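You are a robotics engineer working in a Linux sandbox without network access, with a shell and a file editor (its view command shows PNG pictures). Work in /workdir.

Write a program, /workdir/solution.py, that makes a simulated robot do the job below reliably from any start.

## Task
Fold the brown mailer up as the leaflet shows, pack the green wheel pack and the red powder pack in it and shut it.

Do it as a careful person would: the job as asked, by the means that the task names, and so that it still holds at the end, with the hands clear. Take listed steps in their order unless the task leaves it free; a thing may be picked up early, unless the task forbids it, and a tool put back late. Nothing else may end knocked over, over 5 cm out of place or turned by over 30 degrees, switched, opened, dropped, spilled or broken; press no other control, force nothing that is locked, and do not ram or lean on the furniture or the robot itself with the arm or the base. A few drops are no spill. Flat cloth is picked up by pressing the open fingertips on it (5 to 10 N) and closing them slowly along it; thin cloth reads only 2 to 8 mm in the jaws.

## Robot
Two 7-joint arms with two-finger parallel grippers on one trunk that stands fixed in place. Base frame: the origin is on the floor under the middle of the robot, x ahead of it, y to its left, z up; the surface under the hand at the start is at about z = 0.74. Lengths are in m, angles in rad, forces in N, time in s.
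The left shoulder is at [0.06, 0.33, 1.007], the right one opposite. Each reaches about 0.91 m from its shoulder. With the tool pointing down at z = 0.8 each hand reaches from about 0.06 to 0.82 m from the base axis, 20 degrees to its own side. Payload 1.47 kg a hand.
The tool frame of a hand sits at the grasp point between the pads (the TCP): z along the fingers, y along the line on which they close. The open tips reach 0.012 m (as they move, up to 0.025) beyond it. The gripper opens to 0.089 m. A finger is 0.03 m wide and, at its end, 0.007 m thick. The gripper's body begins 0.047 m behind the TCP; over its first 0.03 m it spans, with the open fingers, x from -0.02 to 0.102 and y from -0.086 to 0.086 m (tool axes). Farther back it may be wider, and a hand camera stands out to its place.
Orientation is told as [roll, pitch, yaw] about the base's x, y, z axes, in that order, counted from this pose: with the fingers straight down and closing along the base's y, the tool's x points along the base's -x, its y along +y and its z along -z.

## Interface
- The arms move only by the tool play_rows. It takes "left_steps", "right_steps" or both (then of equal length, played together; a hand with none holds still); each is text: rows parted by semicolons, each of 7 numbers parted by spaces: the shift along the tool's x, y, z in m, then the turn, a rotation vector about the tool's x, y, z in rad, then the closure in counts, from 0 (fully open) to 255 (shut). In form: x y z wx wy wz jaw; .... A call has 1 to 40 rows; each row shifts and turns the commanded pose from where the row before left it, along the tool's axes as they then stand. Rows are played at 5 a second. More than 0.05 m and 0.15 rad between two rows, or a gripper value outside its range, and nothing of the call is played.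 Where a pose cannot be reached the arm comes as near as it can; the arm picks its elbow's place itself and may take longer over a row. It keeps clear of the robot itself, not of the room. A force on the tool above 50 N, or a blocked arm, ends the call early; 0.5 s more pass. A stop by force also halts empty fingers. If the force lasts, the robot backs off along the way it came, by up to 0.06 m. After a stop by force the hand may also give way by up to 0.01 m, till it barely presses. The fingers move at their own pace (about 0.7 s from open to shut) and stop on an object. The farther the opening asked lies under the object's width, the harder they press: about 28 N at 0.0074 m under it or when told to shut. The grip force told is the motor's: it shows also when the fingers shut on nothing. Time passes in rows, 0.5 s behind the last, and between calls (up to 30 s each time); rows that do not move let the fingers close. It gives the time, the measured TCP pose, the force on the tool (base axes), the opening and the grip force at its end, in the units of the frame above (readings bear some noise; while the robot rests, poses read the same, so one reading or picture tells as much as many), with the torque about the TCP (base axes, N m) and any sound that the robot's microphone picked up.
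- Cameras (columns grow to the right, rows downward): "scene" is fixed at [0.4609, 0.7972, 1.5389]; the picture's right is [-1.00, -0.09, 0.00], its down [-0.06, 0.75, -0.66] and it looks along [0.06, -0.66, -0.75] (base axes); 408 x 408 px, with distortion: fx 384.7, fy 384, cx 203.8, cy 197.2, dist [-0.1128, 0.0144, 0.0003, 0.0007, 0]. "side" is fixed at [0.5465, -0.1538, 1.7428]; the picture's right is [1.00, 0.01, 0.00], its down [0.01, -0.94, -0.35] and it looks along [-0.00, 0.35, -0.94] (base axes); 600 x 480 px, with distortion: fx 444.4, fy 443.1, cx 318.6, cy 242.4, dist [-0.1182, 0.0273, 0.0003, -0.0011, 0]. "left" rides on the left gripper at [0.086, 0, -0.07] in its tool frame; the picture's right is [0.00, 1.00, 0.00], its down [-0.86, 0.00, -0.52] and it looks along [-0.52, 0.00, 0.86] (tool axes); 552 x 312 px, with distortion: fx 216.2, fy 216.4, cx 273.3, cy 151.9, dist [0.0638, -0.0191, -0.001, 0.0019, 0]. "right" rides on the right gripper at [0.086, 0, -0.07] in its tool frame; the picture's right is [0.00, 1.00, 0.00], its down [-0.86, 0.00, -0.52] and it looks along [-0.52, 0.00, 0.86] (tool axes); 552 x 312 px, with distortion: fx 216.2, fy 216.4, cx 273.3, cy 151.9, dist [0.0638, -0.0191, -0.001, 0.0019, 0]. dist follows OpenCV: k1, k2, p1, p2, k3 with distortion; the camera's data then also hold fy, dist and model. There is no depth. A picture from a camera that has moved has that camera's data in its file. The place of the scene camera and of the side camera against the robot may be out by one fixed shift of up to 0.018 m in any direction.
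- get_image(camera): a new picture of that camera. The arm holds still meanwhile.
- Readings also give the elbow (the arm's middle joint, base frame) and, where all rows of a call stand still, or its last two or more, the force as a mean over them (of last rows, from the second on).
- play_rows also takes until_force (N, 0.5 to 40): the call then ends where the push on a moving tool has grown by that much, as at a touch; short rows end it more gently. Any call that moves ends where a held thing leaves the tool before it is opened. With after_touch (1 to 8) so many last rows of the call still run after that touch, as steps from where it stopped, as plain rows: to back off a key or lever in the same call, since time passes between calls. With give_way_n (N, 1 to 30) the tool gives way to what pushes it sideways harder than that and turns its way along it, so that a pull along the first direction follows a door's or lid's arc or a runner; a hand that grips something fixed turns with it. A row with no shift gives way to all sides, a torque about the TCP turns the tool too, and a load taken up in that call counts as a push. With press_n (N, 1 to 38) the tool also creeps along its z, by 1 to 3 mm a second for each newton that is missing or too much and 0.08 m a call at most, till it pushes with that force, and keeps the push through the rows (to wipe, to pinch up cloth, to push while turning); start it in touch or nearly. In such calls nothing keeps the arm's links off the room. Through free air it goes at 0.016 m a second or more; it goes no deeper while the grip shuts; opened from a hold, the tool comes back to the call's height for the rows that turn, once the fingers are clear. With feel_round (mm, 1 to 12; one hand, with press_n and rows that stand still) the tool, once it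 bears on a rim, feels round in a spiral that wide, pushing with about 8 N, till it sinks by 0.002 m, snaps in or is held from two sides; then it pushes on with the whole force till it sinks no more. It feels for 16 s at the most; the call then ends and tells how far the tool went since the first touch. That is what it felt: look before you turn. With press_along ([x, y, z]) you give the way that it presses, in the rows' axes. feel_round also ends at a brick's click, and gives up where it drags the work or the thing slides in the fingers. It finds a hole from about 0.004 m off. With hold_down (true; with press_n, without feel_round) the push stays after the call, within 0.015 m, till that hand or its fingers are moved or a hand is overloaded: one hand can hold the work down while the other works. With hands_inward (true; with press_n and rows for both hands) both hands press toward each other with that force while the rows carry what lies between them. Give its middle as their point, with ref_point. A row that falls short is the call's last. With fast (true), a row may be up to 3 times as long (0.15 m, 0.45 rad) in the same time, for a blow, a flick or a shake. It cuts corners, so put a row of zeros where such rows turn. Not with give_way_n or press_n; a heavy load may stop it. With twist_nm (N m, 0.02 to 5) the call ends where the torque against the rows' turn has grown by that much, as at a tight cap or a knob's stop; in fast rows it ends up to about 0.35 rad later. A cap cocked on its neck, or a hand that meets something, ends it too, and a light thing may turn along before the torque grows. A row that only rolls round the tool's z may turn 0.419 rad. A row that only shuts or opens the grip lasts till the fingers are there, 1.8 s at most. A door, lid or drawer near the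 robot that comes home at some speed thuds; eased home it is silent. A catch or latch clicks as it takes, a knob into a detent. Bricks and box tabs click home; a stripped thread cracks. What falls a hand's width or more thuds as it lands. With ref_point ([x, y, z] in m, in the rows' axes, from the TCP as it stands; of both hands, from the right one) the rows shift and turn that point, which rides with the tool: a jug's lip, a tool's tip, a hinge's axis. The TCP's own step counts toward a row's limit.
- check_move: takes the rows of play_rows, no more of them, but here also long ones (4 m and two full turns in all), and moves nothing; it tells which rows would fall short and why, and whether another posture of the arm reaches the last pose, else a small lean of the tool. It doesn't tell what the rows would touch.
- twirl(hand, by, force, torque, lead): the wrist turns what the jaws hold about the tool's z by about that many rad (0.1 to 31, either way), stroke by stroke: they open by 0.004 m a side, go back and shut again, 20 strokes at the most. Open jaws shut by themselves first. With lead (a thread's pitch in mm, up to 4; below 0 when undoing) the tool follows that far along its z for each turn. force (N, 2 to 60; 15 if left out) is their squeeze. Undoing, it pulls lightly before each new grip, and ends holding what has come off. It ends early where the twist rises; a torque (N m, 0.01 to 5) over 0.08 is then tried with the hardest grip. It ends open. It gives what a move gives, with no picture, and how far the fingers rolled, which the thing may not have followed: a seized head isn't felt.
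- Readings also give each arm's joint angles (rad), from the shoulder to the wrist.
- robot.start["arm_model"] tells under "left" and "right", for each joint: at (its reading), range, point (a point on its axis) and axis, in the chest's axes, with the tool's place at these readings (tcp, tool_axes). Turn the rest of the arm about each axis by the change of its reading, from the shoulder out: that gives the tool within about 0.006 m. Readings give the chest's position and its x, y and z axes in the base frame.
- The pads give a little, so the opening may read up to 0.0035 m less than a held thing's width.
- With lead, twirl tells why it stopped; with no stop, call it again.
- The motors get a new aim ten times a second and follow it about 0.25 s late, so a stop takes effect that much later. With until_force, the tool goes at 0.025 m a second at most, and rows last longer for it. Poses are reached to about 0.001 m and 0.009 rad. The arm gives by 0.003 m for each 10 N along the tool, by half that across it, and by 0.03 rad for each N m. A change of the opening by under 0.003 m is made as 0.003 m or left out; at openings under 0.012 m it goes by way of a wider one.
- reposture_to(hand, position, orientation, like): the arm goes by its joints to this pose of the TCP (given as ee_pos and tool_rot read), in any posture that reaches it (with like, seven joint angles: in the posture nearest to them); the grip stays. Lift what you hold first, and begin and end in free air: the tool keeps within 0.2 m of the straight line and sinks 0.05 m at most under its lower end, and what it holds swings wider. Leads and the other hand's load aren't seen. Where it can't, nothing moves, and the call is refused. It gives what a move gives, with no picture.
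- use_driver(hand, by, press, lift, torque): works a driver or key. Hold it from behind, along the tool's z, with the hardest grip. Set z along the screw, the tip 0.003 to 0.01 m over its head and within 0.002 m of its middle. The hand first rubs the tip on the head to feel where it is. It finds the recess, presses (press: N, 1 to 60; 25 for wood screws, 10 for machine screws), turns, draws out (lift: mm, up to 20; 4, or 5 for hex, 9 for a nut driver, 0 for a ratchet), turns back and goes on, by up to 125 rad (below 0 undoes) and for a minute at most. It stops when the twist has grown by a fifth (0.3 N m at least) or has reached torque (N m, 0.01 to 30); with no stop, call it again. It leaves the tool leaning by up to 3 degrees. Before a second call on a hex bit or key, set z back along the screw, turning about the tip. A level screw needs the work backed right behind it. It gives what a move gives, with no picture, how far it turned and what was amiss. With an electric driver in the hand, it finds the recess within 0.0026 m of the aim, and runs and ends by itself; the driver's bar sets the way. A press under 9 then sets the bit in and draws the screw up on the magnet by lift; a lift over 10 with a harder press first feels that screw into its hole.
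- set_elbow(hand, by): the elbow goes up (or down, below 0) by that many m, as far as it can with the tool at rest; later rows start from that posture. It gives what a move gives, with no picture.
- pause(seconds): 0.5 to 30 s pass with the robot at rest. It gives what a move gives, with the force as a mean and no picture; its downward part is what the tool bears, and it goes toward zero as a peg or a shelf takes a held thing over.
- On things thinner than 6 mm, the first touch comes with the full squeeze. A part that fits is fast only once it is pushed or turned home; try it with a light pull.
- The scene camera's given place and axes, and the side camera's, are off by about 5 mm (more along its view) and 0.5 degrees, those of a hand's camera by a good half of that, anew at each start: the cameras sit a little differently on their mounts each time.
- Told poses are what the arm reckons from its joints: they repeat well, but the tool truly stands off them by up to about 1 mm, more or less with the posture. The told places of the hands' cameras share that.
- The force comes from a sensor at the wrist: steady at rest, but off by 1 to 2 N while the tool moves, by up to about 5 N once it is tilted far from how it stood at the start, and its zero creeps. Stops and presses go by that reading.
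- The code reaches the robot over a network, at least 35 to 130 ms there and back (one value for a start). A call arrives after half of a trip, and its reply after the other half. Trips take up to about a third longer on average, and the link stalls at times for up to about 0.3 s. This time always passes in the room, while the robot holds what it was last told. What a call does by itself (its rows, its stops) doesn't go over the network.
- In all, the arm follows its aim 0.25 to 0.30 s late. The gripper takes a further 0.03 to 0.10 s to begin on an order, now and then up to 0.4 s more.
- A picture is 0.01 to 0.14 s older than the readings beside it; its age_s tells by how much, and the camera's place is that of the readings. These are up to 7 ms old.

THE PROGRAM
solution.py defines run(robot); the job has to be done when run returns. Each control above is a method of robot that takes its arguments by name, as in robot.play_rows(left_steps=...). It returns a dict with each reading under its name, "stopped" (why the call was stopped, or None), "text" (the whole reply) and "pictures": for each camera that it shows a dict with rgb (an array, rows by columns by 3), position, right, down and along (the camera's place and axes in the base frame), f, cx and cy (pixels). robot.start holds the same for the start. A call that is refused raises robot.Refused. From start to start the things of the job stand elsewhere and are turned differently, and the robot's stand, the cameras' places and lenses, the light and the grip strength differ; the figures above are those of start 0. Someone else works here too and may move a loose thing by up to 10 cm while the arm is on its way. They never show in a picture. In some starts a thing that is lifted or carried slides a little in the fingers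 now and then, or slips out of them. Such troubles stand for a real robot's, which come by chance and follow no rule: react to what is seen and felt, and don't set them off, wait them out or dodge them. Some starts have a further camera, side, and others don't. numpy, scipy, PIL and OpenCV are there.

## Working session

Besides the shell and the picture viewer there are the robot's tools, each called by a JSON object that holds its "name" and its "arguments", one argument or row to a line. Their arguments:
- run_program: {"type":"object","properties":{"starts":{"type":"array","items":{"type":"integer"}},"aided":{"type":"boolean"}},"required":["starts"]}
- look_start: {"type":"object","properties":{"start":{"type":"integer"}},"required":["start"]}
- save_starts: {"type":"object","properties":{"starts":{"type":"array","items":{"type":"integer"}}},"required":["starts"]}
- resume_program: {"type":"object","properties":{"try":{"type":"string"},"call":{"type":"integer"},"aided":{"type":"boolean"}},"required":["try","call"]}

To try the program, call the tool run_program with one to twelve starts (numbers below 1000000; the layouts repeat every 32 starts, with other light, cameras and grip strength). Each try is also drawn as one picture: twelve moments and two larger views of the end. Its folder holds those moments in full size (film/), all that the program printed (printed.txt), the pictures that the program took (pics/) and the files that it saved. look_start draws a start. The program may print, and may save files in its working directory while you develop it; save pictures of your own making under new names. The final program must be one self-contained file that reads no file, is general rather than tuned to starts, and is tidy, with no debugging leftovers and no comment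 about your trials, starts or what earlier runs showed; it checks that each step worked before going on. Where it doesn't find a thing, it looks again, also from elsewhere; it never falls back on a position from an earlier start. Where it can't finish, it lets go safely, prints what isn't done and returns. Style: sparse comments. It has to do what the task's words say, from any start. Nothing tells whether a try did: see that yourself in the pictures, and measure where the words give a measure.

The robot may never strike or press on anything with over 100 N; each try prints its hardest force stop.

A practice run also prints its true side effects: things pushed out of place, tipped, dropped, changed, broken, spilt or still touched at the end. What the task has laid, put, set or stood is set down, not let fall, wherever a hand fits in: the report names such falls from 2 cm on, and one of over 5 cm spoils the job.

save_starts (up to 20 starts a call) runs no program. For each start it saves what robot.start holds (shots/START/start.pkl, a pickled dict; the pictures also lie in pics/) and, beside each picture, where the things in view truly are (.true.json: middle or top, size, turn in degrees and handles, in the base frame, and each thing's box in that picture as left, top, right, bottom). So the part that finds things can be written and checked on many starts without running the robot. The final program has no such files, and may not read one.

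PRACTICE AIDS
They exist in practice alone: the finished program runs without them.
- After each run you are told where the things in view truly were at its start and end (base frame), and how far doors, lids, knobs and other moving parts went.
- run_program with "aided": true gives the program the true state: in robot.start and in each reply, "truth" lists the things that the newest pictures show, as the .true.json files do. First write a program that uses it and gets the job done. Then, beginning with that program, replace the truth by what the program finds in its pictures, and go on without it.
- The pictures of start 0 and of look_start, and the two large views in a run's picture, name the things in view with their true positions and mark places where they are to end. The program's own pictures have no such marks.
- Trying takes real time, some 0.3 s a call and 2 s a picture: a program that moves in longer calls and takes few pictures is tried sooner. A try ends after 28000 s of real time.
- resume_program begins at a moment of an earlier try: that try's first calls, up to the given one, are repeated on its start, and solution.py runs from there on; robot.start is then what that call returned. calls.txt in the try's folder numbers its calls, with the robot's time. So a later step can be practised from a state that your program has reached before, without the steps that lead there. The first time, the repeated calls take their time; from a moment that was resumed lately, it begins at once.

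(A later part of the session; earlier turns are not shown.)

```bash
cd /workdir && cat src/dbg.py lt.py b.sh final.sh x.sh sm.py; ls runs | tail -30
```

```text
# ================================================================ debug tail (development only)
import builtins, os, pickle, sys, time, traceback
np.set_printoptions(precision=1, suppress=True, linewidth=220)
_log = open("log.txt", "w") if os.path.exists(".link") else None
def log(*a):
    builtins.print(*a, file=_log, flush=True)
def print(*a):
    builtins.print(*a); log("!!", *a)
    if sys.exc_info()[0]: log("!!   at " + " > ".join("%s:%d" % (f.name, f.lineno) for f in traceback.extract_tb(sys.exc_info()[2])[1:]))

NAMES = {"front wall": "front", "back wall": "back", "lid": "lid", "tuck flap": "tuck"}
for _h in HANDS:
    NAMES.update({f"{_h} front ear": (_h, "front ear"), f"{_h} back ear": (_h, "back ear"), f"{_h} outer wall": (_h, "outer"),
                  f"{_h} wall top": (_h, "top"), f"{_h} inner wall": (_h, "inner"), f"{_h} lid wing": (_h, "wing")})
def short(k):
    return k[0].upper() if isinstance(k, str) else k[0][0] + "".join(w[0] for w in k[1].split())

def true_state(things):
    T = {t["name"].replace("brown mailer ", ""): t for t in things}
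    if "brown mailer" not in T: return {}
    m = T["brown mailer"]; out = {NAMES[k]: t["now"] for k, t in T.items() if k in NAMES}
    pts = [((0, 0), m["centre"][:2])]
    for k, t in T.items():
        k = NAMES.get(k)
        if k in ("front", "back") or k and k[1] == "outer": pts.append((PANELS[k].crease[:2], t["pivot"][:2]))
        elif k and k[1] in ("top", "inner") and t["pivot"][2] < .7425: pts.append((PANELS[k].crease[:2], t["pivot"][:2]))
    a, b = np.array([p[0] for p in pts], float), np.array([p[1] for p in pts]) * 1000
    da, db = a - a.mean(0), b - b.mean(0); w = 80. ** 2
    yaw = np.degrees(np.arctan2((da[:, 0] * db[:, 1] - da[:, 1] * db[:, 0]).sum() + w * sn(m["yaw"]), (da * db).sum() + w * cs(m["yaw"])))
    o = b.mean(0) - rot(UP, yaw)[:2, :2] @ a.mean(0)
    if "lid" in T and "back" not in out:
        d = Place(*o, yaw).local(np.array(T["lid"]["pivot"]) * 1000); out["back"] = np.degrees(np.arctan2(d[2] - 1.5, d[1] - 54))
    return dict(out, x=o[0], y=o[1], yaw=yaw, tilt=m["tilt"])

class Spy:
    """counts calls, keeps the newest truth"""
    def __init__(self, robot, calls=0):
        self.r, self.calls, self.start, self.Refused = robot, calls, robot.start, robot.Refused
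        self.things = robot.start.get("truth", []); self.reply = robot.start; self.pics = []
    def __getattr__(self, name):
        def call(**k):
            self.calls += 1
            try: r = getattr(self.r, name)(**k)
            except self.r.Refused as e: log("  REFUSED", name, str(e)[:300]); raise
            self.reply = r; self.things = r.get("truth", self.things)
            extra = [l[:160] for l in r["text"].split("\n") if not l.startswith(("t:", "left_", "right_", "chest", "stops so far", "hardest press", "picture", "left joints", "right joints")) and "as much as was asked" not in l and l.strip()]
            if extra and name != "get_image": log("  >> c%d" % self.calls, extra)
            if name == "get_image": self.pics.append((self.calls, k["camera"], r))
            return r
        return call


def tips(job, hands=None):
    out = ""
    for h in hands or job.hands:
        out += " %s%s F%s" % (h.name[0], tip_of(h.pose()), h.mirror @ job.box.R.T @ job.arms.force(h.name))
        if .5 < h.opening() < 87: out += " w%.1f" % h.opening()
        if h.name == "right": out += " E%d J%d/%d" % (job.arms.elbow("right")[1], *57.3 * np.array(job.arms.reply["right_joint angles"][5:7]))
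    return out

def true_text(spy, job):
    T = true_state(spy.things)
    if not T: return "-"
    e = job.box.local(vec(T["x"], T["y"], TABLE))
    return "e(%.1f %.1f %.1f)%s " % (-e[0], -e[1], wrap(job.state["yaw"] - T["yaw"]), " TILT%d" % T["tilt"] if T["tilt"] > 1 else "") + " ".join(
        "%s%.0f" % (short(k), T[k]) for k in PANELS if k in T and abs(T[k]) > 1.5)

def pack_text(spy, job):
    return " ".join("%s%s y%.0f%s" % (t["name"][0], job.box.local(np.array(t["centre"]) * 1000), wrap(t["yaw"] - job.box.yaw), " TILT%d" % t["tilt"] if t["tilt"] > 2 else "") for t in spy.things if "pack" in t["name"])

ALL_VIEWS = []
def instrument(job, spy, looks):
    job.all = []; survey = job.survey; finder = globals()["find_pack"]
    def survey2():
        try: survey()
        finally: log(" S c%d edge%d %s | %s | %s" % (spy.calls, job.edge, " ".join("%.2f/%d" % agreement([v], job.state) for v in job.all), true_text(spy, job), pack_text(spy, job)))
    def finder2(view, state, pack):
        place, score = finder(view, state, pack); T = [t for t in view.record["truth"] or [] if t["name"] == pack.name]
        if T and (place or view.p[2] < 930): log(" P c%d %s %s true(%.0f %.0f %.0f y%.0f t%.0f)" % (view.record["call"], pack.name[0], "e(%.0f %.0f %.0f) s%d" % (*(place.o - 1000 * np.array(T[0]["centre"]))[:2], wrap(place.yaw - T[0]["yaw"]), score) if place else "none", *1000 * np.array(T[0]["centre"]), T[0]["yaw"], T[0]["tilt"]))
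        return place, score
    job.survey = survey2; globals()["find_pack"] = finder2
    look, view, play = job.match, job.view, job.arms.play
    def view2(name):
        v = view(name); c, _, r = spy.pics[-1]
        v.record = dict(call=c, hand=name, pic=r["pictures"][name], truth=r.get("truth"), colour=v.table_colour, edge=job.edge,
                        hidden=[p for h in HANDS for p in arm_solids(job.arms.pose(h), job.arms.elbow(h))])
        v.record["state"] = dict(job.state); ALL_VIEWS.append(v.record); job.all.append(v); del job.all[:-8]
        return v
    def look2(views, changed):
        before = job.state.copy(); k = dict(changed=changed)
        try: return look(views, changed)
        finally:
            T = true_state(spy.things)
            looks.append(dict(before=dict(before), after=dict(job.state), views=[v.record for v in views], args=k))
            est = " ".join("%s%.0f%s" % (short(n), job.state[n], "/%.0f" % T[n] if n in T else "") for n in PANELS
                           if n in (k.get("changed") or {}) or (n in T and abs(job.state[n] - T[n]) > 4) or (n in ("front", "back") and job.state[n] > 5))
            log(" L%d c%d t%.0f %s ag%.2f/%d at(%.0f %.0f %.0f) %s | %s" % (len(looks) - 1, spy.calls, job.arms.reply["t"], "".join(v.hand[0] for v in views), *agreement(views, job.state),
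                job.state["x"], job.state["y"], job.state["yaw"], true_text(spy, job).split(")")[0] + ")" + (" TILT" if T.get("tilt", 0) > 1 else ""), est))
    def play2(ways, *a, **k):
        try: return play(ways, *a, **k)
        finally: log("   . c%d t%.0f n%d%s%s | %s" % (spy.calls, job.arms.reply["t"], max(len(w) for w in ways.values()), " STOP" if job.arms.reply["stopped"] else "", tips(job), true_text(spy, job)))
    swing = job.arms.swing
    def swing2(hand, *a, **k):
        try: return swing(hand, *a, **k)
        finally:
            if hand == "right": log("   . c%d t%.0f swing%s" % (spy.calls, job.arms.reply["t"], tips(job, [job.right])))
    job.arms.swing = swing2
    job.seen = []; job.match, job.view, job.arms.play = look2, view2, play2

def snapshot(job):
    return dict(edge=job.edge, site=(*job.site.o[:2], job.site.yaw), clicks=job.arms.clicks, state=dict(job.state), colours=job.colours, packs={h: p and (*p.o[:2], p.yaw) for h, p in job.packs.items()}, aim={h: tuple(a) for h, a in job.arms.aim.items()},
                holding=[next((k for k, v in globals().items() if k.startswith("HOLD_") and v is h.holding), h.holding) for h in job.hands], reply={k: v for k, v in job.arms.reply.items() if k != "pictures"})

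def debug_run(robot, resume=None, last=99, retry=False):
    """resume: (run folder, step index)"""
    first = 0; spy = Spy(robot); start = robot.start
    if resume:
        first = resume[1]; saved = pickle.load(open(f"/workdir/runs/{resume[0]}/job{first}.pkl", "rb"))
        start = spy.start = saved["start"]; spy.calls = saved["calls"]
    job = Job(spy); looks = []
    if resume:
        job.state.update(saved["state"]); job.colours = saved["colours"]; job.packs = {h: p and Place(*p) for h, p in saved["packs"].items()}
        job.arms.aim = {h: Pose(*a) for h, a in saved["aim"].items()}; job.arms.reply = saved["reply"]; job.arms.clicks = saved.get("clicks", 0)
        job.edge, job.site = saved.get("edge", 397), Place(*saved.get("site", (480, 0, -90)))
        for h, k in zip(job.hands, saved["holding"]): h.holding = globals().get(k, k) if k else None
    instrument(job, spy, looks); summary = "done"
    try:
        for i, (name, step, folds) in list(enumerate(job.plan()))[first:last + 1]:
            pickle.dump(dict(snapshot(job), start={k: v for k, v in start.items() if k != "pictures"}, calls=spy.calls), open(f"job{i}.pkl", "wb"))
            log("== %d %s c%d t%.0f %s" % (i, name, spy.calls, job.arms.reply["t"], pack_text(spy, job)))
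            if not retry: step()
            elif not job.do(name, step, folds): raise Trouble("given up")
        pickle.dump(dict(snapshot(job), start={k: v for k, v in start.items() if k != "pictures"}, calls=spy.calls), open(f"job{i + 1}.pkl", "wb"))
    except Exception as e:
        summary = "FAIL %d %s: %s" % (i, name, str(e)[:200])
        log("".join(traceback.format_tb(e.__traceback__)[1:-1]) if isinstance(e, Trouble) else traceback.format_exc())
        spy.get_image(camera="scene")
    log("== END c%d t%.0f %s | %s %s" % (spy.calls, job.arms.reply["t"], summary, true_text(spy, job), pack_text(spy, job)))
    pickle.dump(looks, open("looks.pkl", "wb")); pickle.dump([r for r in ALL_VIEWS if not any(r is v for l in looks for v in l["views"])], open("views.pkl", "wb"))


def mid(robot, run, index, call, body, gaps=None):
    """runs body(job) from any call of a run, with the place taken from the truth"""
    def step(job):
        job.robot.calls = call; job.arms.reply = robot.start
        job.arms.aim = {h: job.arms.pose(h) for h in HANDS}
        for h, g in (gaps or {}).items(): job.arms.aim[h] = job.arms.aim[h]._replace(gap=g)
        job.state.update({k: v for k, v in true_state(robot.start["truth"]).items() if k != "tilt"})
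        body(job)
    plan = Job.plan
    Job.plan = lambda job: (plan(job) + [None] * 3)[:index] + [("experiment", lambda: step(job), None)]
    debug_run(robot, resume=(run, index))

def note(job, tag, *keys):
    T = true_state(job.robot.things)
    log("T %s c%d%s | %s" % (tag, job.robot.calls, tips(job), " ".join("%s%.1f" % (short(k), T[k]) for k in PANELS if k in T and short(k) in keys)))
# offline replay of the looks that scan a fold
import sys, glob, pickle, time
from collections import defaultdict
for f in ('a_base','b_arms','c_model','d_vision','e_paths','f_job'): exec(open(f'/workdir/src/{f}.py').read())
src=open('/workdir/src/dbg.py').read(); exec(src[src.index('NAMES = {'):src.index('class Spy')])
def mk(r): return View(r['pic'], r['hand'], r['hidden'], r["colour"], r.get("edge", 397))
class J: refined = Job.refined
def looks(prefix):
    for d in sorted(glob.glob(f'/workdir/runs/{prefix}*/')):
        for i, l in enumerate(pickle.load(open(d+'looks.pkl','rb'))): yield d.split('_')[-1][:-1], i, l
if __name__ == '__main__':
  for d, i, l in looks('078'):
    ch = l['args'].get('changed') or {}
    if 'lid' not in ch or 'back' in ch or 'tuck' in ch: continue
    views = [mk(r) for r in l['views']]; T = true_state(l['views'][-1]['truth'])
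    s0 = defaultdict(float, l['before']); s1 = J().refined(views, s0, ch); s2 = J().refined(views, s1, ch)
    sp = J().refined(views, s0, {}); s3 = J().refined(views, sp, ch)
    print(d, i, '%.0f' % T['lid'], *('%.0f(%d)' % (s['lid'], agreement(views, s)[1]) for s in (s1, s2, sp, s3)), [int(coverage(views, defaultdict(float, {**sp, 'lid': a})) - coverage(views, sp)) for a in (60, 70, 75, 80, 85, 90, 95)])
#!/bin/bash
# b.sh "args of debug_run"
cd /workdir; cat src/[a-g]_*.py src/dbg.py > solution.py; printf "\n\ndef run(robot):\n    debug_run(robot, $1)\n" >> solution.py; python3 -c "import solution"
#!/bin/bash
cd /workdir; cat src/[a-g]_*.py > solution.py; python3 -c "import solution"; wc -l solution.py; grep -n "open(\|truth\|pickle" solution.py
#!/bin/bash
# x.sh file : src + dbg + experiment file (defines run)
cd /workdir; cat src/[a-g]_*.py src/dbg.py $1 > solution.py; python3 -c "import solution"
#!/usr/bin/env python3
"""sm.py run-prefix : short summary of the logs"""
import sys, glob, re
for d in sorted(glob.glob(f"/workdir/runs/{sys.argv[1]}*/")):
    try: L = open(d + "log.txt").read().split("\n")
    except FileNotFoundError: print(d, "no log"); continue
    errs = [(max(abs(float(v)) for v in m.group(3).split()[:2]), abs(float(m.group(3).split()[2])), float(m.group(2)), m.group(1)) for l in L for m in [re.match(r" (L\d+) .* ag([\d.]+)/.* e\(([^)]*)\)", l)] if m]
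    print("##", d.split("/")[-2], "clicks", sum(l.count("click") for l in L), *(["xy%.1f@%s yaw%.1f@%s ag%.2f@%s" % (max(errs)[0], max(errs)[3], max(errs, key=lambda e: e[1])[1], max(errs, key=lambda e: e[1])[3], min(errs, key=lambda e: e[2])[2], min(errs, key=lambda e: e[2])[3])] if errs else []))
    for l in L:
        if l.startswith(("== END", "  REFUSED", "!!")) or l.startswith("  >>") and "held thing" not in l and "click" not in l and "push" not in l: print("  ", l[:230])
078_start17
078_start2
078_start7
078_start8
078_start9
079_start33
079_start35
079_start36
079_start37
079_start38
079_start48
079_start50
079_start51
079_start52
079_start53
079_start54
079_start55
080_start18
080_start36
080_start50
080_start54
080_start56
080_start57
080_start58
080_start59
080_start60
080_start61
080_start62
080_start63
081_start54
```

```bash
cd /workdir && ls runs/081_start54; cat runs/081_start54/log.txt | cut -c1-260; ls -t exp | head -3; cat exp/$(ls -t exp | head -1)
```

```text
calls.txt
film
film.png
job16.pkl
job17.pkl
log.txt
looks.pkl
pics
printed.txt
solution.py
views.pkl
== 16 experiment c335 t0 g[-32.9  -3.6  13. ] y-85 r[35.1 -4.4 12. ] y-90
   . c336 t775 swing r[ 91.8   0.2 149.5] F[ 0.2 -0.4 -0.3] E-290 J51/90
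   . c337 t776 n2 l[129.5 -22.5 190. ] F[ 0.4  0.3 -0.4] r[94.1  0.8 73.8] F[ 0.2 -0.4  0. ] E-282 J42/85 | e(-0.2 0.0 0.0) F90 B89 lw91 lt82 rfe90 rbe90 rw92 ro90 rt84 ri96
   . c338 t778 n1 STOP l[129.5 -22.5 190. ] F[0.7 0.2 0. ] r[93.9  0.8 62.1] F[-0.  -0.4  0.6] E-281 J40/84 | e(-0.2 0.0 0.0) F90 B89 lw91 lt82 rfe90 rbe90 rw92 ro90 rt84 ri96
   . c339 t780 n7 l[129.5 -22.9 190.3] F[ 0.5  0.1 -0.3] r[92.5  3.8 60.9] F[ 2.7 -6.2 21.2] E-283 J39/81 | e(0.8 -0.9 -0.1) F90 B89 lw91 lt82 rfe90 rbe90 rw92 ro90 rt84 ri96
   . c340 t782 n4 l[129.5 -22.9 190.3] F[ 0.1  0.2 -0.3] r[92.5  3.9 60.9] F[ 1.5 -3.6 21. ] E-282 J39/81 | e(1.1 -1.1 -0.3) F90 B89 lw91 lt82 rfe90 rbe90 rw92 ro90 rt84 ri96
   . c341 t783 n4 l[129.5 -22.8 190.3] F[ 0.4  0.2 -0.3] r[92.5  3.9 60.8] F[ 1.1 -2.3 21.8] E-282 J39/81 | e(1.1 -1.1 -0.3) F90 B89 lw91 lt82 rfe90 rbe90 rw92 ro90 rt84 ri96
   . c342 t784 n4 l[129.5 -22.9 190.3] F[ 0.4  0.2 -0.1] r[92.7  4.1 60.8] F[ 0.9 -3.2 23.1] E-282 J39/81 | e(1.1 -1.1 -0.3) F90 B89 lw91 lt82 rfe90 rbe90 rw92 ro90 rt84 ri96
 L0 c343 t784 l ag0.94/96 at(566 2 -89) e(1.5 -2.0 -0.1) | F91/90 B89/89 ri100/96
   . c344 t790 n3 l[  9.3  93.9 218.4] F[ 0.7  0.3 -0.2] r[93.1  4.6 60.5] F[ 2.2 -1.9 21.2] E-282 J38/81 | e(1.5 -2.0 -0.1) F90 B89 lw91 lt82 rfe90 rbe90 rw92 ro90 rt84 ri96
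   . c345 t802 n24 l[  7.5 -88.5  77.1] F[1.  0.2 0.6] r[93.1  4.9 60.5] F[ 2.2 -2.  21.4] E-282 J38/81 | e(1.5 -2.4 -0.0) F90 B91 L84 T3 lfe90 lw91 lt82 rfe90 rbe90 rw92 ro90 rt84 ri96
   . c346 t805 n2 l[   7.2 -111.2   20. ] F[-0.7 -2.5  0.4] r[93.3  4.9 60.4] F[ 1.9 -0.8 22. ] E-282 J38/81 | e(1.5 -2.8 0.1) F91 B91 L87 T39 lfe90 lw91 rfe90 rbe90 rw92 ro90 rt84 ri96
   . c347 t813 n36 l[  7.3 -38.6  73.3] F[ 1.  -1.2  0.2] r[93.4  5.2 60.2] F[ 1.7 -0.7 21.9] E-282 J38/81 | e(1.9 -3.9 0.9) F91 B88 L41 T121 lfe90 lw91 lt82 rfe90 rbe90 rw92 ro90 rt84 ri96
   . c349 t828 n4 l[   7.5 -119.9  163.4] F[ 0.6  0.1 -0.5] r[93.7  5.4 59.9] F[ 2.4 -1.1 22.1] E-283 J38/81 | e(2.2 -3.9 1.0) F91 B89 L41 T71 lw91 lt82 rfe90 rbe90 rw92 ro90 rt84 ri96
   . c350 t831 n2 l[129.4 -19.4 190. ] F[ 1.3  0.2 -0.5] r[93.8  5.5 59.9] F[ 1.9 -0.  20.4] E-283 J38/81 | e(2.5 -3.9 1.0) F91 B89 L41 T71 lw91 lt82 rfe90 rbe90 rw92 ro90 rt84 ri96
 L1 c351 t831 l ag0.92/106 at(568 4 -89) e(0.2 -1.7 0.5) | F91/91 B90/89 L40/41 T73/71 ri100/96
   . c352 t833 n1 l[-10.6 -29.7 173.6] F[ 0.8  0.3 -0.5] w61.2 r[96.1  4.2 59.8] F[ 1.8 -0.1 21.4] E-283 J38/81 | e(0.2 -1.7 0.5) F91 B89 L41 T71 lw91 lt82 rfe90 rbe90 rw92 ro90 rt84 ri96
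   . c353 t843 n33 l[ -9.3 -19.5 106.6] F[ 0.8 -1.7  0.9] w35.7 r[96.7  4.3 58.7] F[ 3.  -0.4 22.1] E-282 J38/81 | e(0.3 -1.7 0.5) F91 B89 L54 T114 lw91 lt82 li97 rfe90 rbe90 rw92 ro90 rt84 ri96
   . c354 t845 n7 l[ -9.3 -27.8  87.3] F[ 2.3 -1.2  0.7] w36.0 r[96.7  4.3 58.7] F[ 2.8 -0.3 21.9] E-282 J38/81 | e(0.2 -2.5 0.7) F91 B89 L67 T114 lfe90 lw91 lt82 rfe90 rbe90 rw92 ro90 rt84 ri96
   . c355 t847 n8 l[ -9.7 -36.7  90.9] F[ 1.1  0.5 -0.4] w53.9 r[96.7  4.3 58.7] F[ 2.9 -0.9 21.9] E-282 J38/81 | e(0.2 -2.5 0.7) F90 B89 L68 T104 lfe90 lw91 lt82 rfe90 rbe90 rw92 ro90 rt84 ri96
   . c356 t850 n14 l[ -9.6 -48.9  70.2] F[0.2 0.6 1.1] w67.3 r[96.6  4.3 58.7] F[ 2.8 -0.5 22.1] E-282 J38/81 | e(0.2 -2.5 0.7) F90 B91 L91 T88 lfe90 lw91 lt82 rfe90 rbe90 rw92 ro90 rt84 ri96
   . c357 t852 n2 l[130.8 -20.5 190. ] F[ 0.3 -0.1 -0.7] r[96.5  4.4 58.8] F[ 3.3 -1.  22.2] E-282 J38/81 | e(0.2 -2.5 0.7) F90 B90 L91 T88 lw91 lt82 rfe90 rbe90 rw92 ro90 rt84 ri96
   . c358 t854 n2 l[130.4 -20.4 189.4] F[ 0.3  0.3 -0.5] r[129.5 -23.4 172. ] F[-0.1 -0.5  0. ] E-286 J61/108 | e(0.8 -2.0 0.8) B90 L91 lfe90 lw91 lo90 lt82 li97 rfe90 rbe90 rw92 ro90 rt84 ri96
   . c359 t856 n3 l[150.2   0.  144.5] F[0.8 0.6 0. ] r[149.8  -2.6 134.7] F[-0.  -0.2 -0.2] E-303 J51/80 | e(0.8 -2.0 0.8) lfe90 lbe90 lw91 lo90 lt82 li97 rfe90 rbe90 rw92 ro90 rt84 ri96
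   . c362 t858 n3 l[130.5 -19.9 201.3] F[ 0.5  0.1 -0.7] r[130.4 -21.  195.7] F[-0.1 -0.2  0. ] E-288 J61/108 | e(0.8 -2.0 0.8) lfe90 lbe90 lw91 lo90 lt82 li97 rfe90 rbe90 rw92 ro90 rt84 ri96
   . c365 t859 n3 l[129.8 -19.9 189.4] F[ 0.4  0.2 -0.5] r[130.8 -20.9 186.3] F[ 0.2 -0.3  0.1] E-288 J62/108 | e(0.8 -2.0 0.8) lfe90 lbe90 lw91 lo90 lt82 li97 rfe90 rbe90 rw92 ro90 rt84 ri96
 L2 c365 t859 lrlr ag0.99/658 at(568 4 -90) e(1.0 -2.0 0.4) | F91 B90 L87 T91 ri100/96
 L3 c365 t859 lrlr ag0.99/660 at(568 4 -90) e(1.0 -2.0 0.4) | F91 B90 L87 T91 ri100/96
== END c365 t859 done | e(1.0 -2.0 0.4) lfe90 lbe90 lw91 lo90 lt82 li97 rfe90 rbe90 rw92 ro90 rt84 ri96 g[-32.3   4.8  13. ] y-86 r[36.7  1.6 12. ] y-91
x26.py
x25.py
x24.py

def run(robot):
    def body(job):
        L, R = job.hands
        job.state.update(x=487, y=0, yaw=-90)
        L.swing(tip((250, -20, 220), REST.R)); R.swing(REST)
        for yaw, kind in ((-87, "curl"), (-83, "curl"), (-86, "n"), (-82, "n"), (-79, "n")):
            job.state.update(yaw=yaw); log("T ----", yaw, kind)
            try:
                R.turn_to(lead(225, 150, 8, 66, -22))
                if kind == "n":
                    R.move(lead(225, 56, 8, 66, -22), *map(upright_pose, steps(30, 4, 90)), *map(roll_pose, steps(5, 5, 95)))
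                else:
                    start = curled_pose(50, 86, 9)
                    R.move(*[shifted(start, -90 * start.R[:, 2])] * 2, start, *(curled_pose(angle, 86) for angle in steps(50, 5, 90)), *(curled_pose(90, gap) for gap in (78, 70, 64)))
                    R.move(*map(roll_pose, steps(100, 10, 130)))
            except Trouble as t: log("T trouble", t)
            R.swing(REST)
    Job.plan = lambda job: [("experiment", lambda: body(job), None)]
    debug_run(robot)
```

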